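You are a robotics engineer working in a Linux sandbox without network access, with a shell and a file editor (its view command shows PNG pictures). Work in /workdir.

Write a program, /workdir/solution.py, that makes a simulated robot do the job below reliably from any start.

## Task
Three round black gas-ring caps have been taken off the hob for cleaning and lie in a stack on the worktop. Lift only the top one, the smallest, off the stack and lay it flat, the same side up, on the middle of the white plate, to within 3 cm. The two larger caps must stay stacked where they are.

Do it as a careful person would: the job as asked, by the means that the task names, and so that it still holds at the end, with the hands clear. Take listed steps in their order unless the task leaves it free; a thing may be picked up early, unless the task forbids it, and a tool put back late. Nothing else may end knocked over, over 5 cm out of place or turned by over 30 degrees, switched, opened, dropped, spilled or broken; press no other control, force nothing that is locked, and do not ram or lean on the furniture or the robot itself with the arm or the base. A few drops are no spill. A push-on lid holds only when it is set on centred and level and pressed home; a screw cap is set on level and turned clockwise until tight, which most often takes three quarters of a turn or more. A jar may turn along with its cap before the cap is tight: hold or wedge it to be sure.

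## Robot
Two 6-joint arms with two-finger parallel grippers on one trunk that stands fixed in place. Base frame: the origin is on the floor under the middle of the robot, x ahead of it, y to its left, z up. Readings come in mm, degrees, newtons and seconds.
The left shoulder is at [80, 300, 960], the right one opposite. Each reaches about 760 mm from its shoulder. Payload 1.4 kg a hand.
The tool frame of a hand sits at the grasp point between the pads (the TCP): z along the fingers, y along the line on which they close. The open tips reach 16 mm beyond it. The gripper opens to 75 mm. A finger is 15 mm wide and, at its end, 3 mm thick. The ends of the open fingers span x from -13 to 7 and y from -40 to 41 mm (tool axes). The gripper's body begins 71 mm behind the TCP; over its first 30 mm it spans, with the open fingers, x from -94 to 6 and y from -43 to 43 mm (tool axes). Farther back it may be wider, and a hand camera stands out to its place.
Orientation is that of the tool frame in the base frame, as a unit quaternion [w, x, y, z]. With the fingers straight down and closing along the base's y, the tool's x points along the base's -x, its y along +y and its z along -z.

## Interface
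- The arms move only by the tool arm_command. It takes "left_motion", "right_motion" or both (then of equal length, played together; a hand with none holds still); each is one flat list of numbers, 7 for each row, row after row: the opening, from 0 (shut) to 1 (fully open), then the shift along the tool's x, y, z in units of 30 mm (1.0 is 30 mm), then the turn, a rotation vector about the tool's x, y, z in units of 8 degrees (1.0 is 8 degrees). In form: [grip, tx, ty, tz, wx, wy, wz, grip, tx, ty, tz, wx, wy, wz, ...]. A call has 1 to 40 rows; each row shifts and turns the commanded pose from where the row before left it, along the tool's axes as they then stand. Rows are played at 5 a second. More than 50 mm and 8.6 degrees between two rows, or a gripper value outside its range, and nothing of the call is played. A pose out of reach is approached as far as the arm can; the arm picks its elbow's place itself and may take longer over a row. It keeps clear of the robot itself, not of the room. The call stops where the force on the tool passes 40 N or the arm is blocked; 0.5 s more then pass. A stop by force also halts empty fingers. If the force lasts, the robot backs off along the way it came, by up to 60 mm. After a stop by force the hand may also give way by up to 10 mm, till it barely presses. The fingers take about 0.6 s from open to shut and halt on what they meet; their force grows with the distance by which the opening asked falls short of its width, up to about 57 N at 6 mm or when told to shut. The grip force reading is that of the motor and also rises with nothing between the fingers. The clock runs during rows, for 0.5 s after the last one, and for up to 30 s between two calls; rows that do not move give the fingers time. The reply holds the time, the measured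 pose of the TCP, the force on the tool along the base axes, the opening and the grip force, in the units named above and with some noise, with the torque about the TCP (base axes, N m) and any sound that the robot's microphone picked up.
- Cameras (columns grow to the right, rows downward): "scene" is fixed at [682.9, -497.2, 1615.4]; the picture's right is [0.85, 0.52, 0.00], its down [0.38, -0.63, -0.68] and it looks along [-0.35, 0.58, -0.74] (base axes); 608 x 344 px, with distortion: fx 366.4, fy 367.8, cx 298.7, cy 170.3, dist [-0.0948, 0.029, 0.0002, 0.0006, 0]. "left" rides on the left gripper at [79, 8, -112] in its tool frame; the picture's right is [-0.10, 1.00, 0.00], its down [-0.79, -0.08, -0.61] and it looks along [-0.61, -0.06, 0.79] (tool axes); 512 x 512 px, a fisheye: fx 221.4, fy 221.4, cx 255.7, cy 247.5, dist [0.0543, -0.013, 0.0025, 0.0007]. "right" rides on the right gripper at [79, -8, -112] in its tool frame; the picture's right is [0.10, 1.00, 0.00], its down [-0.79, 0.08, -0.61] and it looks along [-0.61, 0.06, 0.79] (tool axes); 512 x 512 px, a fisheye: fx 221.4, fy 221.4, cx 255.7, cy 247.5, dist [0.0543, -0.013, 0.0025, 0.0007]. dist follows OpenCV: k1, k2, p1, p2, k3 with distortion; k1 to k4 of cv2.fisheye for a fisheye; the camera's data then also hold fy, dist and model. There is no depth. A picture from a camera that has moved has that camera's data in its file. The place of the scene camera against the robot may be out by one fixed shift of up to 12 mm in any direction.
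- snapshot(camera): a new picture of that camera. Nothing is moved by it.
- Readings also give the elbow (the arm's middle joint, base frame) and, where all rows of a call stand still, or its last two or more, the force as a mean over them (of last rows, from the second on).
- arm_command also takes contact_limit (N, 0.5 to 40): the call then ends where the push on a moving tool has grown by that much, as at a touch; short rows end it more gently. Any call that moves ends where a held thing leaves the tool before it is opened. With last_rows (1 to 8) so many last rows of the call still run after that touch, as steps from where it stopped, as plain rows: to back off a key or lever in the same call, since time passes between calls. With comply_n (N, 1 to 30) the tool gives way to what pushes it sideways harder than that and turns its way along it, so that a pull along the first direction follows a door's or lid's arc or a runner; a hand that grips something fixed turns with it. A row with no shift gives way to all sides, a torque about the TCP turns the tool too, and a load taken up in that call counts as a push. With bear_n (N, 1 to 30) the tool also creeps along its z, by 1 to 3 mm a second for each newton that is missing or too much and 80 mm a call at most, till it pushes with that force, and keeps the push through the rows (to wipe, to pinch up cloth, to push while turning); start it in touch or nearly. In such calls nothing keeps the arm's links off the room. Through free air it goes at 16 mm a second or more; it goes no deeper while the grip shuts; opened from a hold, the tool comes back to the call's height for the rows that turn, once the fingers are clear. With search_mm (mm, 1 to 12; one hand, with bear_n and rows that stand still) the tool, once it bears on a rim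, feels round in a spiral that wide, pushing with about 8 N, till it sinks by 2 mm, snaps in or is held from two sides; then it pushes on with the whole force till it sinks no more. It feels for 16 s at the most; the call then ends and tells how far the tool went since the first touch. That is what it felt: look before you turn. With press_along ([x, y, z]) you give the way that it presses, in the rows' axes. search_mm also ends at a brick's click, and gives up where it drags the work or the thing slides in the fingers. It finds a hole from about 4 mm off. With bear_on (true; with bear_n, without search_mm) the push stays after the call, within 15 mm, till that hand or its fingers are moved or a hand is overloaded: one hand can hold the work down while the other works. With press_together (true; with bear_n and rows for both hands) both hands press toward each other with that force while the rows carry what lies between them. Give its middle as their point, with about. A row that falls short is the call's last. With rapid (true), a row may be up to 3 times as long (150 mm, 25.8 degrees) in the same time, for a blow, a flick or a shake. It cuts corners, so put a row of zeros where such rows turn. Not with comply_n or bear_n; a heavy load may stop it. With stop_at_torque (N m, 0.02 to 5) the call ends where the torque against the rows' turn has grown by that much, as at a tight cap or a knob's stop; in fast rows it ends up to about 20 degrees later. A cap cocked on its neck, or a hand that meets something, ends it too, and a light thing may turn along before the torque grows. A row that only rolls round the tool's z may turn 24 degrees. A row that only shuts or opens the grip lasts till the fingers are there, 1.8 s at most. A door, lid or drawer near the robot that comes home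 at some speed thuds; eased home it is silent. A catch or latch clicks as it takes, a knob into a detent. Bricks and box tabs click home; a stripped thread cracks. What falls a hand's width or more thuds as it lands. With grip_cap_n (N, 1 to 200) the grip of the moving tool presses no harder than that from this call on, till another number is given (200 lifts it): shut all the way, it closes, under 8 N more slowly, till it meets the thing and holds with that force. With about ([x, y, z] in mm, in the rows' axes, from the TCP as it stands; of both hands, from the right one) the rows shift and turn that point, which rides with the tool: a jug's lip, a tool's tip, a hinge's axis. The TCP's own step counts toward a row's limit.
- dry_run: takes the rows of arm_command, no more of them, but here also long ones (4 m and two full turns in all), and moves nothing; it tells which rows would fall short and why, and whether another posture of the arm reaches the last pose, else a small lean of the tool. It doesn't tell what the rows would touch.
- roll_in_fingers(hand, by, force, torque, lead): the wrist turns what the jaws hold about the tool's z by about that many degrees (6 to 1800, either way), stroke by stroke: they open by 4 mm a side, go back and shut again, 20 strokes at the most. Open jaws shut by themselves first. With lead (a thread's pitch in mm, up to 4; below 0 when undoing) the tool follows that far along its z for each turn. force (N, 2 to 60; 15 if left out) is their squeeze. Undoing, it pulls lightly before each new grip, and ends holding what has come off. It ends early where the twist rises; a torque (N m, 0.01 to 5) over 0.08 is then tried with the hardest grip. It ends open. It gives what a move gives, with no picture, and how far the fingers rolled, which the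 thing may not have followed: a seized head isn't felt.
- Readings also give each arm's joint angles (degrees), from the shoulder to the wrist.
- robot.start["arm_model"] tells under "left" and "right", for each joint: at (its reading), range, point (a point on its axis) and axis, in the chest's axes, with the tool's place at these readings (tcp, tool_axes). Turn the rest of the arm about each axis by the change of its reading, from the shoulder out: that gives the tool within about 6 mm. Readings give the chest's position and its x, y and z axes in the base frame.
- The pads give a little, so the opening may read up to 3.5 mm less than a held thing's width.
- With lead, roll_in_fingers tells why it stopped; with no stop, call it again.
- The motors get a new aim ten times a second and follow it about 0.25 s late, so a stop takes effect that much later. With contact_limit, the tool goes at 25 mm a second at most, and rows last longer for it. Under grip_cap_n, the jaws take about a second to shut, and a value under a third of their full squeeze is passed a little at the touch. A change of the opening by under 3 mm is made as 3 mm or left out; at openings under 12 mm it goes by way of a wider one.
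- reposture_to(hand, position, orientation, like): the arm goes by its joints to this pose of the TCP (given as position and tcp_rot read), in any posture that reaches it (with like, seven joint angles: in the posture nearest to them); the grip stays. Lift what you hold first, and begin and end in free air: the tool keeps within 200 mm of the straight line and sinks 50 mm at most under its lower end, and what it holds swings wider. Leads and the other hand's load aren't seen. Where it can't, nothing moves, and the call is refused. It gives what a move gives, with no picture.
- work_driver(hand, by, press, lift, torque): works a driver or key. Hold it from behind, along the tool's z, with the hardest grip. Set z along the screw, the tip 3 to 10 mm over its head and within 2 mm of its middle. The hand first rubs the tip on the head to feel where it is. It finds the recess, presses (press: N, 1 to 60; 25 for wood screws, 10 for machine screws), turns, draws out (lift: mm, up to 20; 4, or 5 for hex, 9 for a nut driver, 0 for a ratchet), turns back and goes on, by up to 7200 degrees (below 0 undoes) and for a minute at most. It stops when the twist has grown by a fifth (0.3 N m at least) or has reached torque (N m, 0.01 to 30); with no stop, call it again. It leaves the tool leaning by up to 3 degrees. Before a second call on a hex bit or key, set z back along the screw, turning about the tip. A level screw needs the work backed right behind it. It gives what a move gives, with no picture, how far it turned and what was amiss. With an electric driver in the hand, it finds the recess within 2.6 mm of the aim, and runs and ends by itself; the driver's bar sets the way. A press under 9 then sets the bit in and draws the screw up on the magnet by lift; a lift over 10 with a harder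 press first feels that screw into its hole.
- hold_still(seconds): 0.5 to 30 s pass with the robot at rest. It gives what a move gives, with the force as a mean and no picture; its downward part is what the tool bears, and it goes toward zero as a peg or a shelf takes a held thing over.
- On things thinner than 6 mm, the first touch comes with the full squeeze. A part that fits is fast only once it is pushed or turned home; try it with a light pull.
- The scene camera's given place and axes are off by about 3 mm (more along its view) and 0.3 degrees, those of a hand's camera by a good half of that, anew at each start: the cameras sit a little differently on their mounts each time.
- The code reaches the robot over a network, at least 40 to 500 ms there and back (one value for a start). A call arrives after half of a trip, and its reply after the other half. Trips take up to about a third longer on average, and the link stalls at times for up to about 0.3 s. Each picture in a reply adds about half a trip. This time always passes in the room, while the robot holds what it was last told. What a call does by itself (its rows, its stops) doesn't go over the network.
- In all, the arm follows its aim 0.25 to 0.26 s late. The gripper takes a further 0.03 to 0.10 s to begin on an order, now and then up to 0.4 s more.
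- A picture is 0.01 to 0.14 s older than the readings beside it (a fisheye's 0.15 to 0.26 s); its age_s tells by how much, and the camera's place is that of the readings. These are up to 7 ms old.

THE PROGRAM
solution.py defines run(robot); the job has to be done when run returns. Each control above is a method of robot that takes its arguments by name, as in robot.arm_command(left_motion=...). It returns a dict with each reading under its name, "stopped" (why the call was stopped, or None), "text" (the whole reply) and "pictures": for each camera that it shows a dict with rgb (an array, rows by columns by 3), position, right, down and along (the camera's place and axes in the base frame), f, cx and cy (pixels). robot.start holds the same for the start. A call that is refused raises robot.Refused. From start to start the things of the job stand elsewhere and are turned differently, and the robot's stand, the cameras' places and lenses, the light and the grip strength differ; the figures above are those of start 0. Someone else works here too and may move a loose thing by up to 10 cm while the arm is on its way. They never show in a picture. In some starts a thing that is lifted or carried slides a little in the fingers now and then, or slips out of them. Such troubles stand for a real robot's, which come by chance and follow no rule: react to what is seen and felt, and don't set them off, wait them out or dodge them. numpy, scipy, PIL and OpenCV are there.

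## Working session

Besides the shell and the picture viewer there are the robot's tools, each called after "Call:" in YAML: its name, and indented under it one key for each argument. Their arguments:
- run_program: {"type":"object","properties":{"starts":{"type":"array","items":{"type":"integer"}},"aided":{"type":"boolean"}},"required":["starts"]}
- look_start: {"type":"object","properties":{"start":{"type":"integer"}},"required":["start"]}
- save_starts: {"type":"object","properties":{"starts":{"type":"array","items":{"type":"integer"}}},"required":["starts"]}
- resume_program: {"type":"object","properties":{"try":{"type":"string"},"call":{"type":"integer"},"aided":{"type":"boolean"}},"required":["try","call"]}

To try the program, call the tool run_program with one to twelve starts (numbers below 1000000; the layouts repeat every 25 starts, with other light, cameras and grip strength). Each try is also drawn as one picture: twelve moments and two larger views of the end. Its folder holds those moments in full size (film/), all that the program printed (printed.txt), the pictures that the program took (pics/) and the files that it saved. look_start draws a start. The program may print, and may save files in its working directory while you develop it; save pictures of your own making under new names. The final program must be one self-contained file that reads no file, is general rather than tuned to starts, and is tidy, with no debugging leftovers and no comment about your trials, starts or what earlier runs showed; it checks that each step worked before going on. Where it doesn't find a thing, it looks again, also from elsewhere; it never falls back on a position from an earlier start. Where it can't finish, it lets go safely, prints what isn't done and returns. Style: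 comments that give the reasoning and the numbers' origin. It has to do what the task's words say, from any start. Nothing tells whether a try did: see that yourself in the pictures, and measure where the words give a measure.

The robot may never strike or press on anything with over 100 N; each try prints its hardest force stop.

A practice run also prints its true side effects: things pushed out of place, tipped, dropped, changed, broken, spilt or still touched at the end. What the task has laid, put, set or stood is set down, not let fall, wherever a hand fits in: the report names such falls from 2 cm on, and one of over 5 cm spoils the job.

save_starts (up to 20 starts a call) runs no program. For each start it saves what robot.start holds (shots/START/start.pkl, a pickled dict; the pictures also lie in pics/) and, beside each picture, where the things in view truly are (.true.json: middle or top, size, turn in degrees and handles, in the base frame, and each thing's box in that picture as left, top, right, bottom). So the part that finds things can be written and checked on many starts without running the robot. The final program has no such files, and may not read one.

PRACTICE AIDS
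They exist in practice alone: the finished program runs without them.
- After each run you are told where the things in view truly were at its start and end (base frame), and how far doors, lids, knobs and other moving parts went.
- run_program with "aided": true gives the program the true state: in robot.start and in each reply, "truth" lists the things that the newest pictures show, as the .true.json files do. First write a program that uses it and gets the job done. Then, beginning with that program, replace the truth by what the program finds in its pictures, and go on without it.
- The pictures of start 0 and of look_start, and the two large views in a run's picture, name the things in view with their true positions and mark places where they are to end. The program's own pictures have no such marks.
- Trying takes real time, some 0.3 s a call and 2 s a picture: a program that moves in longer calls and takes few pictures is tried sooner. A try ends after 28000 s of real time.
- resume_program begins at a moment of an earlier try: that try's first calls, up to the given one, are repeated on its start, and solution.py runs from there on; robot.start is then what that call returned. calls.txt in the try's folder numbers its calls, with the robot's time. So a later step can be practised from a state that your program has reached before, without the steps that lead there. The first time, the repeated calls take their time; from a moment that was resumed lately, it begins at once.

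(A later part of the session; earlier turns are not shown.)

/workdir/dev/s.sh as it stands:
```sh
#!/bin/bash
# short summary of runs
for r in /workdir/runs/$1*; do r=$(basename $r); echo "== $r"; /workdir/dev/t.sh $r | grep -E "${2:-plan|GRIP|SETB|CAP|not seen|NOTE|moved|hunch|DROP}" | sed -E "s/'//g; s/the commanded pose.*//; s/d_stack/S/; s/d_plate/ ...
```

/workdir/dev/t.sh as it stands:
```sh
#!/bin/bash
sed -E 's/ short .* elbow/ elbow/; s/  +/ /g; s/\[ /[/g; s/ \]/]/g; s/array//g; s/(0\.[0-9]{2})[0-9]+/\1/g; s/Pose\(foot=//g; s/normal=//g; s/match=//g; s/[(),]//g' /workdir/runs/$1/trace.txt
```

Call:
run_program:
  starts: [0,5,19,23]
  aided: true

```text
start 0: the program ran to its end; ended at 70 s after 43 calls; force stops 0; side effects: none; picture: runs/010_start0/film.png
truly, at the start (base frame, mm): small burner cap middle [470.0, 254.0, 914.0], turned -90.0 degrees; side plate middle [472.0, -56.0, 910.0], turned -32.0 degrees; oven mode dial middle [337.0, 205.0, 806.0], turned to 0.0 degrees (shut 0.0, open 270.0); large burner cap middle [470.0, 254.0, 903.0], turned -90.0 degrees; medium burner cap middle [470.0, 254.0, 908.0], turned -90.0 degrees; oven temperature dial middle [337.0, -135.0, 806.0], turned to 0.0 degrees (shut 0.0, open 260.0); top kitchen unit drawer middle [597.0, -542.0, 778.0], slid to 0.0 (shut 0.0, open 475.0); front left knob middle [677.0, 155.0, 916.0], turned to 0.0 degrees (shut 0.0, open 160.0); whisk middle [645.0, 540.0, 927.0], turned 86.0 degrees; front right knob middle [677.0, -85.0, 916.0], turned to 0.0 degrees (shut 0.0, open 160.0); back left knob middle [677.0, 75.0, 916.0], turned to 0.0 degrees (shut 0.0, open 160.0)
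truly, at the end (base frame, mm): small burner cap middle [472.0, -55.0, 909.0], turned -84.0 degrees; side plate middle [472.0, -56.0, 910.0], turned -32.0 degrees; oven temperature dial middle [337.0, -135.0, 806.0], turned to 0.0 degrees (shut 0.0, open 260.0); medium burner cap middle [470.0, 253.0, 908.0], turned -90.0 degrees; large burner cap middle [470.0, 254.0, 903.0], turned -90.0 degrees; oven mode dial middle [337.0, 205.0, 806.0], turned to 0.0 degrees (shut 0.0, open 270.0); front left knob middle [677.0, 155.0, 916.0], turned to 0.0 degrees (shut 0.0, open 160.0); whisk middle [645.0, 540.0, 927.0], turned 86.0 degrees; top kitchen unit drawer middle [597.0, -542.0, 778.0], slid to 0.0 (shut 0.0, open 475.0); back left knob middle [677.0, 75.0, 916.0], turned to 0.0 degrees (shut 0.0, open 160.0); measuring jug middle [775.0, 435.0, 972.0], turned 60.0 degrees; front right knob middle [677.0, -85.0, 916.0], turned to 0.0 degrees (shut 0.0, open 160.0)
truly, parts that move: oven mode dial turns from 0 (shut) to 270 (open) degrees: 0 at the start, 0 to 0 on the way, 0 at the end; oven temperature dial turns from 0 (shut) to 260 (open) degrees: 0 at the start, 0 to 0 on the way, 0 at the end; top kitchen unit drawer slides from 0 (shut) to 475 (open) mm: 0 at the start, 0 to 0 on the way, 0 at the end; front left knob turns from 0 (shut) to 160 (open) degrees: 0 at the start, 0 to 0 on the way, 0 at the end; front right knob turns from 0 (shut) to 160 (open) degrees: 0 at the start, 0 to 0 on the way, 0 at the end; back left knob turns from 0 (shut) to 160 (open) degrees: 0 at the start, 0 to 0 on the way, 0 at the end; back right knob turns from 0 (shut) to 160 (open) degrees: 0 at the start, 0 to 0 on the way, 0 at the end; oven door turns from 0 (shut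) to 88 (open) degrees: -0 at the start, -0 to -0 on the way, -0 at the end
Looking again: stopped in row 12 (left hand): the held thing left the tool; the commanded pose is now the measured one
The small cap lies flat on the plate, 2 mm from its middle.

start 5: the program ran to its end; ended at 88 s after 52 calls; force stops 0; side effects: none; picture: runs/010_start5/film.png
truly, at the start (base frame, mm): small burner cap middle [520.0, 158.0, 914.0], turned -90.0 degrees; side plate middle [574.0, -203.0, 910.0], turned 134.0 degrees; oven temperature dial middle [387.0, -235.0, 806.0], turned to 0.0 degrees (shut 0.0, open 260.0); oven mode dial middle [387.0, 105.0, 806.0], turned to 0.0 degrees (shut 0.0, open 270.0); large burner cap middle [520.0, 158.0, 903.0], turned -90.0 degrees; medium burner cap middle [520.0, 158.0, 908.0], turned -90.0 degrees; whisk middle [695.0, 440.0, 927.0], turned 86.0 degrees; front right knob middle [727.0, -185.0, 916.0], turned to 0.0 degrees (shut 0.0, open 160.0); oven door middle [416.0, -65.0, 520.0], turned to -0.0 degrees (shut 0.0, open 88.0)
truly, at the end (base frame, mm): small burner cap middle [572.0, -204.0, 909.0], turned -127.0 degrees; side plate middle [574.0, -203.0, 910.0], turned 134.0 degrees; medium burner cap middle [520.0, 159.0, 908.0], turned -90.0 degrees; large burner cap middle [520.0, 158.0, 903.0], turned -90.0 degrees; oven temperature dial middle [387.0, -235.0, 806.0], turned to 0.0 degrees (shut 0.0, open 260.0); oven mode dial middle [387.0, 105.0, 806.0], turned to 0.0 degrees (shut 0.0, open 270.0); whisk middle [695.0, 440.0, 927.0], turned 86.0 degrees; front right knob middle [727.0, -185.0, 916.0], turned to 0.0 degrees (shut 0.0, open 160.0); back right knob middle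 [727.0, -105.0, 916.0], turned to 0.0 degrees (shut 0.0, open 160.0)
truly, parts that move: oven temperature dial turns from 0 (shut) to 260 (open) degrees: 0 at the start, 0 to 0 on the way, 0 at the end; oven mode dial turns from 0 (shut) to 270 (open) degrees: 0 at the start, 0 to 0 on the way, 0 at the end; front right knob turns from 0 (shut) to 160 (open) degrees: 0 at the start, 0 to 0 on the way, 0 at the end; oven door turns from 0 (shut) to 88 (open) degrees: -0 at the start, -0 to -0 on the way, -0 at the end; front left knob turns from 0 (shut) to 160 (open) degrees: 0 at the start, 0 to 0 on the way, 0 at the end; back left knob turns from 0 (shut) to 160 (open) degrees: 0 at the start, 0 to 0 on the way, 0 at the end; back right knob turns from 0 (shut) to 160 (open) degrees: 0 at the start, 0 to 0 on the way, 0 at the end
The small cap lies flat on the plate, 3 mm from its middle.

start 19: the program ran to its end; ended at 56 s after 34 calls; force stops 0; side effects: none; picture: runs/010_start19/film.png
truly, at the start (base frame, mm): small burner cap middle [470.0, -26.0, 914.0], turned -90.0 degrees; side plate middle [523.0, -206.0, 910.0], turned -73.0 degrees; oven mode dial middle [337.0, 205.0, 806.0], turned to 0.0 degrees (shut 0.0, open 270.0); oven temperature dial middle [337.0, -135.0, 806.0], turned to 0.0 degrees (shut 0.0, open 260.0); large burner cap middle [470.0, -26.0, 903.0], turned -90.0 degrees; medium burner cap middle [470.0, -26.0, 908.0], turned -90.0 degrees; top kitchen unit drawer middle [597.0, -542.0, 778.0], slid to 0.0 (shut 0.0, open 475.0); whisk middle [645.0, 540.0, 927.0], turned 86.0 degrees; front left knob middle [677.0, 155.0, 916.0], turned to 0.0 degrees (shut 0.0, open 160.0); front right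 knob middle [677.0, -85.0, 916.0], turned to 0.0 degrees (shut 0.0, open 160.0); back left knob middle [677.0, 75.0, 916.0], turned to 0.0 degrees (shut 0.0, open 160.0)
truly, at the end (base frame, mm): small burner cap middle [522.0, -208.0, 909.0], turned -113.0 degrees; side plate middle [523.0, -206.0, 910.0], turned -73.0 degrees; oven mode dial middle [337.0, 205.0, 806.0], turned to 0.0 degrees (shut 0.0, open 270.0); oven temperature dial middle [337.0, -135.0, 806.0], turned to 0.0 degrees (shut 0.0, open 260.0); medium burner cap middle [471.0, -26.0, 908.0], turned -90.0 degrees; large burner cap middle [470.0, -26.0, 903.0], turned -90.0 degrees; front left knob middle [677.0, 155.0, 916.0], turned to 0.0 degrees (shut 0.0, open 160.0); whisk middle [645.0, 540.0, 927.0], turned 86.0 degrees; front right knob middle [677.0, -85.0, 916.0], turned to 0.0 degrees (shut 0.0, open 160.0); back left knob middle [677.0, 75.0, 916.0], turned to 0.0 degrees (shut 0.0, open 160.0); measuring jug middle [775.0, 435.0, 972.0], turned 60.0 degrees; top kitchen unit drawer middle [597.0, -542.0, 778.0], slid to 0.0 (shut 0.0, open 475.0); back right knob middle [677.0, -5.0, 916.0], turned to 0.0 degrees (shut 0.0, open 160.0)
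truly, parts that move: oven mode dial turns from 0 (shut) to 270 (open) degrees: 0 at the start, 0 to 0 on the way, 0 at the end; oven temperature dial turns from 0 (shut) to 260 (open) degrees: 0 at the start, 0 to 0 on the way, 0 at the end; top kitchen unit drawer slides from 0 (shut) to 475 (open) mm: 0 at the start, 0 to 0 on the way, 0 at the end; front left knob turns from 0 (shut) to 160 (open) degrees: 0 at the start, 0 to 0 on the way, 0 at the end; front right knob turns from 0 (shut) to 160 (open) degrees: 0 at the start, 0 to 0 on the way, 0 at the end; back left knob turns from 0 (shut) to 160 (open) degrees: 0 at the start, 0 to 0 on the way, 0 at the end; back right knob turns from 0 (shut) to 160 (open) degrees: 0 at the start, 0 to 0 on the way, 0 at the end; oven door turns from 0 (shut) to 88 (open) degrees: -0 at the start, -0 to -0 on the way, -0 at the end
The small cap lies flat on the plate, 3 mm from its middle.

start 23: the program ran to its end; ended at 49 s after 30 calls; force stops 0; side effects: side plate is still touched; picture: runs/010_start23/film.png
truly, at the start (base frame, mm): small burner cap middle [570.0, 173.0, 914.0], turned -90.0 degrees; side plate middle [637.0, -23.0, 910.0], turned 44.0 degrees; oven mode dial middle [437.0, 205.0, 806.0], turned to 0.0 degrees (shut 0.0, open 270.0); oven temperature dial middle [437.0, -135.0, 806.0], turned to 0.0 degrees (shut 0.0, open 260.0); large burner cap middle [570.0, 173.0, 903.0], turned -90.0 degrees; medium burner cap middle [570.0, 173.0, 908.0], turned -90.0 degrees; top kitchen unit drawer middle [697.0, -542.0, 778.0], slid to 0.0 (shut 0.0, open 475.0); whisk middle [745.0, 540.0, 927.0], turned 86.0 degrees; front left knob middle [777.0, 155.0, 916.0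], turned to 0.0 degrees (shut 0.0, open 160.0); front right knob middle [777.0, -85.0, 916.0], turned to 0.0 degrees (shut 0.0, open 160.0); back left knob middle [777.0, 75.0, 916.0], turned to 0.0 degrees (shut 0.0, open 160.0)
truly, at the end (base frame, mm): small burner cap middle [645.0, -24.0, 909.0], turned -106.0 degrees; side plate middle [637.0, -23.0, 910.0], turned 44.0 degrees; back right knob middle [777.0, -5.0, 916.0], turned to 0.0 degrees (shut 0.0, open 160.0); front right knob middle [777.0, -85.0, 916.0], turned to 0.0 degrees (shut 0.0, open 160.0); back left knob middle [777.0, 75.0, 916.0], turned to 0.0 degrees (shut 0.0, open 160.0); oven temperature dial middle [437.0, -135.0, 806.0], turned to 0.0 degrees (shut 0.0, open 260.0); medium burner cap middle [570.0, 173.0, 908.0], turned -90.0 degrees; large burner cap middle [570.0, 173.0, 903.0], turned -90.0 degrees; front left knob middle [777.0, 155.0, 916.0], turned to 0.0 degrees (shut 0.0, open 160.0); golden pancake middle [949.0, -91.0, 960.0]; oven mode dial middle [437.0, 205.0, 806.0], turned to 0.0 degrees (shut 0.0, open 270.0); frying pan middle [1042.0, -107.0, 977.0], turned -4.0 degrees; top kitchen unit drawer middle [697.0, -542.0, 778.0], slid to 0.0 (shut 0.0, open 475.0); right pan support middle [1032.0, -103.0, 921.0], turned -90.0 degrees; left pan support middle [1032.0, 176.0, 921.0], turned -90.0 degrees; oven door middle [466.0, 35.0, 520.0], turned to -0.0 degrees (shut 0.0, open 88.0)
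truly, parts that move: oven mode dial turns from 0 (shut) to 270 (open) degrees: 0 at the start, 0 to 0 on the way, 0 at the end; oven temperature dial turns from 0 (shut) to 260 (open) degrees: 0 at the start, 0 to 0 on the way, 0 at the end; top kitchen unit drawer slides from 0 (shut) to 475 (open) mm: 0 at the start, 0 to 0 on the way, 0 at the end; front left knob turns from 0 (shut) to 160 (open) degrees: 0 at the start, 0 to 0 on the way, 0 at the end; front right knob turns from 0 (shut) to 160 (open) degrees: 0 at the start, 0 to 0 on the way, 0 at the end; back left knob turns from 0 (shut) to 160 (open) degrees: 0 at the start, 0 to 0 on the way, 0 at the end; back right knob turns from 0 (shut) to 160 (open) degrees: 0 at the start, 0 to 0 on the way, 0 at the end; oven door turns from 0 (shut) to 88 (open) degrees: -0 at the start, -0 to -0 on the way, -0 at the end
Looking again: the way leads out of reach
While letting go: the way leads out of reach
While letting go: the way leads out of reach
While letting go: the way leads out of reach
Not done: the small cap has not been laid on the middle of the plate (the hand can't get clear).
While letting go: the way leads out of reach
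While letting go: the way leads out of reach
While letting go: the way leads out of reach
Not done: the hand has not been drawn back (the hand can't get clear).
```

```bash
cd /workdir && dev/t.sh 010_start23 | tail -9 | cut -c1-160; python - <<'E'
import pickle
L=pickle.load(open('/workdir/runs/010_start23/log.pkl','rb'))
for l in L[-7:]:
    if l['name']=='arm_command': print(l['r']['left_position'],l['r']['left_joint angles'])
E
dev/s.sh 010_start0;  dev/s.sh 010_start5 "plan|GRIP|carry"
```

```text
[21] carry tip [630.08 -27.72 941.17] spot [635.69 -31.23 900.] w 44.80
[22] move left [644.12 -28.36 916.2] err [-0.85 -0.39 -0.17] elbow 24.03
[24] touch 8.83 11.33 z 914.04 912.10
[25] touch 8.83 13.83 z 912.10 917.72
[26] touch 8.83 16.33 z 917.72 913.81
[27] touch 8.83 18.83 z 913.81 911.98
[28] touch 8.83 21.33 z 911.98 912.14
[29] touch 8.83 23.83 z 912.14 916.11
[30] SETBACK the way leads out of reach
[637.5, -27.7, 937.2] [31.3, 67.2, 0.0, 22.4, 40.2, 96.0, -4.0]
[640.3, -30.0, 942.8] [31.4, 66.6, 0.0, 23.1, 38.6, 96.0, -3.9]
[639.6, -28.1, 938.9] [31.3, 67.4, 0.0, 22.1, 39.7, 96.0, -3.9]
[639.3, -28.3, 937.1] [31.3, 67.7, 0.0, 21.8, 39.9, 96.0, -3.9]
[640.5, -29.4, 937.3] [31.3, 68.4, 0.0, 20.4, 40.3, 96.0, -3.9]
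[644.1, -31.5, 941.3] [31.3, 68.7, 0.0, 19.8, 39.4, 96.0, -3.9]
[644.8, -31.8, 934.5] [31.3, 69.3, 0.0, 20.0, 38.9, 96.0, -3.9]
== 010_start0
[2] plan left 0 32 cost 6.74 intr 0.00 r 411 553
[5] CAP S [0. 0. 11.] P [-2.  321 11.] tilt 0.0 m 0.85 TRUE [0. 0. 11.2] [-2. 310 11.2] 0
[6] plan left 0 38 cost 1.30 intr 0.00 r 417 553
[16] GRIP height 1.16 off [-0.46 0.47 1.04] width 45.1
[17] SETBACK stopped in row 12 left hand: the held thing left the tool; 
[20] CAP S [-7.56 -66.1 0.] P [-12.6 258 0.] tilt 0.0 m 0.93 TRUE [-9. -66. 0.25] [-11. 244 0.25] 0
[21] plan left -40 38 cost 3.97 intr 0.00 r 418 553
[23] CAP S [-7.88 -65.8 0.] P [-13.0 255 0.] tilt 0.0 m 0.88 TRUE [-9. -66. 0.25] [-11. 244 0.25] 0
[24] plan left -40 38 cost 3.97 intr 0.00 r 418 553
[34] GRIP height 1.46 off [0.47 -0.76 1.19] width 45.1
[42] CAP S [5.91 -304 6.2] P [-1.16 1.05 6.2] tilt 0.0 m 0.97 TRUE [2. -309 6.25] [0. 1. 6.25] 0
== 010_start5
[2] plan left 0 38 cost 16.3 intr 0.00 r 477 711
[6] plan left 0 43 cost 10.8 intr 0.00 r 486 711
[17] GRIP height 0.22 off [-0.89 -1.9 0.21] width 45.5
[19] carry tip [542 -25.9 924] spot [545 -26.1 900] w 45.5
[26] plan right 0 38 cost 7.30 intr 0.00 r 557 515
[31] plan right 0 38 cost 1.30 intr 0.00 r 555 535
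[43] GRIP height -0.06 off [0.97 0.48 -0.02] width 45.1
[45] carry tip [580 -190 931] spot [584 -190 900] w 44.8
```

```bash
cd /workdir && wc -l parts/*.py && cat parts/10_geom.py parts/50_arm.py
```

```text
  137 parts/10_geom.py
   89 parts/20_view.py
  143 parts/30_fit.py
   61 parts/40_cap.py
  261 parts/50_arm.py
  360 parts/60_job.py
 1051 total
"""Lift the smallest burner cap off its stack and lay it on the middle of the plate.

The scene camera tells roughly where things are. The cap's rim is under 4 mm high,
while the arm's readings are out by a centimetre and several degrees, so the hand is
steered by its own camera: the outline of a round thing of known size gives both its
place and true level. The last millimetres are felt. The cap is carried low, and if
it gets away it is found and taken up again from where it lies.

Lengths are in mm and angles in degrees, in the base frame, unless said otherwise.
"""
import copy
import itertools
from collections import namedtuple

import cv2
import numpy as np
from scipy import ndimage
from scipy.spatial.transform import Rotation

# ---------------------------------------------------------------- the things

UP = np.array([0.0, 0.0, 1.0])
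WORKTOP_Z = 900.0          # standard height; each hand zeroes itself on what it sees
SMALL_R, MEDIUM_R, LARGE_R, CAP_H = 23.5, 31.5, 42.5, 5.5
PLATE_R, PLATE_H, PLATE_FLOOR = 100.0, 20.0, 6.2
PLATE_DISH = ([0.0, 62.0, PLATE_R], [PLATE_FLOOR, PLATE_FLOOR, PLATE_H])   # inside: radii, heights

# How the ground round a thing differs from it, as weights of brightness and of warmth.
# A sunlit cap is as bright as the worktop and its shadow darker, but neither is as brown.
BROWNER, LIGHTER, DARKER = (0.6, 1.4), (1.0, 0.3), (-1.0, 1.0)
# A round thing: rings of (radius, height) for each convex part, the circle that stands
# for it in a coarse search, and its ground.
Shape = namedtuple("Shape", "parts radius height ground")
# Where a thing is: the middle of its underside, its axis, and how well it fits (0 to 1).
Pose = namedtuple("Pose", "foot normal match")


def cap_rings(radius, base=0.0):
    """A cap has an upright rim, a rounded edge and a low dome."""
    return [(radius, base), (radius, base + 2.6), (radius - 1.2, base + 3.8),
            (0.6 * radius, base + 4.9), (0.1 * radius, base + CAP_H)]


CAP = Shape([cap_rings(SMALL_R)], SMALL_R, 2.0, BROWNER)
CAP_ON_PLATE = Shape([cap_rings(SMALL_R - 0.4)], SMALL_R, 2.0, LIGHTER)    # white bleeds over its edge
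TWO_CAPS = Shape([cap_rings(LARGE_R), cap_rings(MEDIUM_R, CAP_H)], LARGE_R, 2.0, BROWNER)
THREE_CAPS = Shape(TWO_CAPS.parts + [cap_rings(SMALL_R, 2 * CAP_H)], LARGE_R, 2.0, BROWNER)
PLATE = Shape([[(PLATE_R, PLATE_H - 1.5), (PLATE_R - 1.0, PLATE_H)]], PLATE_R, PLATE_H, DARKER)

# ---------------------------------------------------------------- the gripper

FULL_OPENING = 75.0
GRIP_N = 15                # ample for the cap; a hard squeeze would shoot it out sideways
# Midway between the fingers' lowest corners when the hand leans outward (tool frame).
TIP = np.array([6.0, 0.0, 16.0])
# A finger's outline as its camera sees it: tool x, distance outside the opening, tool z.
FINGER = np.array([[6, 15.2, -30], [6, 7.35, -11], [6, 2.7, 15],
                   [6, 0.3, 15], [-7.3, 0.3, 15], [-30, 0.3, -15.5]])
FINGER_SAMPLES = (10, 14, 3, 6, 14)


class Setback(Exception):
    """A step did not work; the job goes on from a new look."""


class Hopeless(Exception):
    """The job can't be finished."""


# ---------------------------------------------------------------- geometry

def unit(v):
    return v / np.maximum(np.linalg.norm(v, axis=-1, keepdims=True), 1e-9)


def turn(rotvec):
    return Rotation.from_rotvec(rotvec).as_matrix()


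def turn_between(a, b):
    """The least rotation from the unit vector a to b (or to each of many b)."""
    axis = np.cross(a, b)
    return turn(unit(axis) * np.arctan2(np.linalg.norm(axis, axis=-1), b @ a)[..., None])


def tilt_of(normal):
    return np.degrees(np.arccos(np.clip(normal[2], -1, 1)))


def flat_distance(a, b):
    return np.linalg.norm((a - b)[..., :2], axis=-1)


def over(point, height=0.0):
    """The place at this height above the worktop, straight over or under a point."""
    return np.array([point[0], point[1], WORKTOP_Z + height])


def circle(count):
    angles = np.linspace(0, 2 * np.pi, count, endpoint=False)
    return np.c_[np.cos(angles), np.sin(angles), np.zeros(count)]


def grid(middle, reach_x, reach_y, step):
    x, y = np.meshgrid(np.arange(-reach_x, reach_x + 1e-6, step),
                       np.arange(-reach_y, reach_y + 1e-6, step), indexing="ij")
    return over(middle) + np.stack([x, y, np.zeros_like(x)], -1)


def tool_axes(heading, lean):
    """Fingers leaning from straight down toward the heading, their two tips level."""
    return Rotation.from_euler("ZY", [heading, 180 - lean], degrees=True).as_matrix()


def stack_height(radius):
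    """Top of the two larger caps at a distance from their middle."""
    return CAP_H * (1.0 * (radius <= LARGE_R) + (radius <= MEDIUM_R))


def plate_height(radius):
    return np.interp(radius, *PLATE_DISH, right=0.0)


def resting_table(height_at):
    """Height and outward tilt of the small cap by its distance from a round thing's
    middle: it settles at the tilt that brings its own middle lowest."""
    distances = np.arange(0.0, PLATE_R + SMALL_R + 3)
    tilts = np.radians(sorted(range(-30, 41), key=abs))[:, None]
    disc = SMALL_R * np.vstack([circle(16), np.outer(np.linspace(-1, 1, 48), [1, 0, 0])])
    radii = np.hypot(distances[:, None, None] + disc[:, 0] * np.cos(tilts), disc[:, 1])
    heights = (height_at(radii) + disc[:, 0] * np.sin(tilts)).max(axis=2)
    return heights.min(axis=1), tilts[heights.argmin(axis=1), 0]


ON_STACK, ON_PLATE = resting_table(stack_height), resting_table(plate_height)


# ---------------------------------------------------------------- the arms

JOINTS = [0, 1, 3, 4, 5, 6]            # the third of the seven readings is no joint
SHOULDER, ELBOW = 1, 2
# How far each joint trails its order; refined from move to move.
FRICTION = np.array([0.2, 0.6, 0.7, 0.35, 0.25, 0.3])
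# The links bend unseen by the motors: mm of droop for each mm of reach beyond 400.
DROOP = 0.05
CUBE = np.array([[x, y, z] for x in (-1, 1) for y in (-1, 1) for z in (-1, 1)], float)


def finger_outline(width):
    """Points and tangents along both fingers' edges, in the tool frame."""
    points, tangents = [], []
    for side in (1, -1):
        corners = (FINGER + [0, width / 2, 0]) * [1, side, 1]
        for a, b, count in zip(corners, corners[1:], FINGER_SAMPLES):
            points += [a + (b - a) * (i + 0.5) / count for i in range(count)]
            tangents += [side * unit(b - a)] * count
    return np.array(points), np.array(tangents)


def gripper_blocks(width):
    """Corners of convex blocks that cover the gripper in its own camera's picture."""
    finger = np.vstack([FINGER, [[6, 27, -47], [-60, 0, -45]]]) + [0, width / 2, 0]
    body = np.array([[x, y, z] for x, z in ((6, -47), (-60, -42), (-20, -200)) for y in (-66, 66)], float)
    return finger, finger * [1, -1, 1], body


class Arm:
    """One arm. A pose is the place of TIP and the tool's axes, both corrected by what
    the hand's camera has shown of the true level and of the worktop's height."""

    def __init__(self, robot, side):
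        self.robot, self.side = robot, side
        model = robot.start["arm_model"][side]
        chest_axes = np.array(robot.start["chest axes"], float)
        chest = np.array(robot.start["chest position"], float)
        self.home = np.array(model["at"], float)[JOINTS]
        self.limits = np.array(model["range"], float)[JOINTS] + [2, -2]
        self.pivots = chest + np.array(model["point"])[JOINTS] @ chest_axes
        self.shafts = unit(np.array(model["axis"])[JOINTS] @ chest_axes)
        self.home_axes = Rotation.from_matrix((np.array(model["tool_axes"]) @ chest_axes).T).as_matrix()
        self.home_tip = chest + np.array(model["tcp"]) @ chest_axes + self.home_axes @ TIP
        self.base = self.pivots[0]

        self.twist = np.eye(3)         # from the tool's axes as read to the true ones
        self.sunk = 0.0                # how much lower than read it is, besides the droop
        self.lead = np.array([-FRICTION, FRICTION])    # for turning back and forth
        self.grip = 1.0
        self.read(robot.start)
        self.aim = (self.read_tip, self.read_axes)     # rows count from the last order
        self.ordered = self.angles

        view = View(robot.start["pictures"][side])
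        self.camera_axes = self.read_axes.T @ view.axes
        self.camera_given = self.read_axes.T @ (view.position - self.read_tip) + TIP
        self.camera_place = self.camera_given
        self.finger_views = []
        self.calibrate(view)

    # -- where it is

    def read(self, reply):
        w, x, y, z = reply[self.side + "_tcp_rot"]
        self.read_axes = Rotation.from_quat([x, y, z, w]).as_matrix()
        self.read_tip = np.array(reply[self.side + "_position"], float) + self.read_axes @ TIP
        self.width = float(reply[self.side + "_gripper_width"])
        # The model is a few mm out, so take the angles at which it gives the pose read.
        given = np.array(reply[self.side + "_joint angles"], float)[JOINTS]
        exact = self.angles_for(self.tip, self.axes, given)
        self.angles = given if exact is None else exact

    def sag(self, point):
        return (self.sunk + DROOP * (self.radius(point) - 400)) * UP

    @property
    def tip(self):
        return self.read_tip - self.sag(self.read_tip)

    @property
    def axes(self):
        return self.read_axes @ self.twist

    @property
    def holds(self):
        return self.grip == 0 and self.width > SMALL_R

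    # -- where it can go

    def forward(self, angles):
        """Tip and tool axes as they would read, and the joints' pivots and shafts."""
        rot, shift, pivots, shafts = np.eye(3), np.zeros(3), [], []
        turns = turn(self.shafts * np.radians(angles - self.home)[:, None])
        for pivot, shaft, joint in zip(self.pivots, self.shafts, turns):
            pivots.append(rot @ pivot + shift)
            shafts.append(rot @ shaft)
            shift, rot = shift + rot @ (pivot - joint @ pivot), rot @ joint
        return rot @ self.home_tip + shift, rot @ self.home_axes, np.array(pivots), np.array(shafts)

    def angles_for(self, tip, axes, angles):
        """Joint angles for a pose by Newton's method, or None if it is out of reach."""
        tip, axes = tip + self.sag(tip), axes @ self.twist.T
        for _ in range(20):
            at, rot, pivots, shafts = self.forward(angles)
            miss = np.r_[tip - at, Rotation.from_matrix(axes @ rot.T).as_rotvec()]
            if np.abs(miss[:3]).max() < 0.01 and np.abs(miss[3:]).max() < 1e-4:
                return angles
            jacobian = np.c_[np.cross(shafts, at - pivots), shafts].T
            step = np.degrees(np.linalg.lstsq(jacobian, miss, rcond=None)[0])
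            angles = np.clip(angles + step * min(1, 20 / np.abs(step).max()), *self.limits.T)
        return None

    def reaches(self, tip, axes, bend):
        angles = self.angles_for(tip, axes, self.home)
        return angles is not None and angles[ELBOW] >= bend

    def heading(self, point):
        return np.degrees(np.arctan2(point[1] - self.base[1], point[0] - self.base[0]))

    def radius(self, point):
        return flat_distance(point, self.base)

    def drawn_in(self, point, by):
        return point + by * unit(over(self.base) - over(point))

    def reach(self, lean, height):
        """How far out the hand gets at this height over the worktop while the elbow keeps
        a bend of 22 degrees: 10 mm short of full stretch, more than the model's error."""
        near, far = 400.0, 720.0
        while far - near > 2:
            radius = (near + far) / 2
            if self.reaches(over(self.base, height) + [radius, 0, 0], tool_axes(0, lean), 22):
                near = radius
            else:
                far = radius
        return near

    # -- moving

    def send(self, poses):
        """Play poses (as the motors read them), one row each."""
        for first in range(0, len(poses), 40):
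            rows = []
            for tip, axes in poses[first:first + 40]:
                last_tip, last_axes = self.aim
                shift = last_axes.T @ ((tip - axes @ TIP) - (last_tip - last_axes @ TIP))
                spin = Rotation.from_matrix(last_axes.T @ axes).as_rotvec(degrees=True)
                rows += [float(v) for v in (self.grip, *(shift / 30), *(spin / 8))]
                self.aim = (tip, axes)
            reply = self.robot.arm_command(**{self.side + "_motion": rows}, grip_cap_n=GRIP_N)
            self.read(reply)
            if reply["stopped"] or "out of reach" in reply["text"]:
                self.aim, self.ordered = (self.read_tip, self.read_axes), self.angles
                raise Setback(reply["stopped"] or "a pose was out of reach")

    def play(self, path):
        self.ordered = path[-1]
        self.send([self.forward(angles)[:2] for angles in path])

    def move(self, *legs):
        """Go along straight legs (tip, axes, top speed in mm/s), easing in and out."""
        path, tip, axes = [self.angles], self.tip, self.axes
        for new_tip, new_axes, speed in legs:
            spin = Rotation.from_matrix(new_axes @ axes.T).as_rotvec()
            seconds = max(np.linalg.norm(new_tip - tip) / speed, np.degrees(np.linalg.norm(spin)) / 28)
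            count = max(2, int(np.ceil(5 * seconds * np.pi / 2)))
            for share in 0.5 - 0.5 * np.cos(np.linspace(0, np.pi, count + 1)[1:]):
                path.append(self.angles_for(tip + share * (new_tip - tip), turn(share * spin) @ axes, path[-1]))
                if path[-1] is None:
                    raise Setback("the way leads out of reach")
            tip, axes = new_tip, new_axes
        # Each joint is led by its friction in the way that it is turning. The last row
        # takes most of the lead off, or the joint would creep on.
        path, rows = np.array(path), np.arange(len(path) - 1)
        drive = np.clip((path[np.minimum(rows + 2, len(rows))] - path[np.maximum(rows - 2, 0)]) / 0.12, -1, 1)
        middle, half = self.lead.mean(axis=0), (self.lead[1] - self.lead[0]) / 2
        led = path[1:] + middle + half * drive
        self.play([*led, led[-1], path[-1] + middle + 0.3 * half * drive[-1]])
        short = np.clip(path[-1] - self.angles, -0.5, 0.5)
        self.lead += 0.5 * short * [drive[-1] == -1, drive[-1] == 1]
        self.lead = np.clip(self.lead, [-2 * FRICTION, 0 * FRICTION], [0 * FRICTION, 2 * FRICTION])
        trace("move", self.side, tip, "err", self.tip - tip, "short", short, "lead", self.lead[:, 1:4].ravel(), "elbow", self.angles[2]) #DEV

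    def touch(self, expected, spare):
        """Lower the hand till it stays behind its order; False if it met nothing.

        Only the shoulder turns, so no other joint's friction spoils the aim, and the
        soft arm presses with about a newton, far less than the force reading can tell.
        """
        angles = self.ordered.copy()
        angles[SHOULDER] = self.angles[SHOULDER] + self.lead[1, SHOULDER]
        per_mm = np.eye(6)[SHOULDER] * np.degrees(1 / flat_distance(self.tip, self.forward(angles)[2][SHOULDER]))
        expected, goal, stalled = max(expected, 0.0), self.tip[2] - expected, False
        self.play([angles + depth * per_mm for depth in np.linspace(0, expected, 2 + int(expected / 3))])
        for depth in expected + np.arange(2.5, spare + 0.1, 2.5):
            before, stalled_before = self.tip[2], stalled
            self.play([angles + depth * per_mm])
            trace("touch", expected, depth, "z", before, self.tip[2]) #DEV
            stalled = before - self.tip[2] < 1.0
            if stalled and (stalled_before or self.tip[2] < goal + 1.5):    # too early may be friction
                return True
        return False

    def set_opening(self, width):
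        self.grip = width / FULL_OPENING
        self.send([self.aim] * (3 if width else 6))    # a capped grip needs a second to settle

    # -- its camera

    def calibrate(self, view):
        """Find where the camera truly sits, from the fingers' outline in all views so far."""
        view = copy.copy(view)
        view.axes = self.camera_axes
        self.finger_views.append((view, self.width))
        for spread in (4, 3, 2, 1.5, 1):
            weight, pull = np.eye(3) / 4, (self.camera_given - self.camera_place) / 4    # given to 2 mm
            for view, width in self.finger_views:
                view.position = self.camera_place
                points, tangents = finger_outline(width)
                pixels, normals = outward(view, points, tangents)
                offsets, clear, _ = edge_offsets(view, pixels, normals, spread, (1.0, 1.0))
                slopes = np.array([((view.project(points - step) - pixels) * normals).sum(axis=1) / 0.1
                                   for step in 0.1 * np.eye(3)]).T
                clear = clear / (1 + (2 * offsets / spread) ** 2)
                weight += slopes.T @ (slopes * clear[:, None])
                pull += slopes.T @ (clear * offsets)
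            self.camera_place = self.camera_place + np.linalg.solve(weight, pull)

    def look(self, calibrate=False):
        view = View(self.robot.snapshot(camera=self.side)["pictures"][self.side])
        if calibrate:
            self.calibrate(view)
        view.position, view.axes = self.camera_place, self.camera_axes
        for block in gripper_blocks(self.width):
            view = view.without(block, 2)
        self.mount(view)
        return view.without(body_points(CAP.parts[0], self.tip - UP, UP), 6) if self.holds else view

    def mount(self, view):
        view.position = self.tip + self.axes @ (self.camera_place - TIP)
        view.axes = self.axes @ self.camera_axes

    def level(self, view, pose):
        """Correct hand and view so that this thing stands flat on the worktop; gives where."""
        fix = turn_between(pose.normal, UP)
        foot = self.tip + fix @ (pose.foot - self.tip)
        self.twist = self.read_axes.T @ fix @ self.axes
        self.sunk += foot[2] - WORKTOP_Z
        self.mount(view)
        trace("level", self.side, "tilt", np.degrees(pose.normal[:2]), "foot", foot, "m", float(pose.match), "sunk", self.sunk, "r", flat_distance(self.tip, self.base), "tip-foot", self.tip - over(foot)) #DEV
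        return over(foot)

    def hide_in(self, view):
        """The view, blind to this arm, whose links are about 80 mm thick."""
        joints = [*self.forward(self.angles)[2], self.tip - 50 * self.axes[:, 2]]
        for a, b in zip(joints, joints[1:]):
            view = view.without(np.vstack([a + 35 * CUBE, b + 35 * CUBE]), 0)
        return view
```

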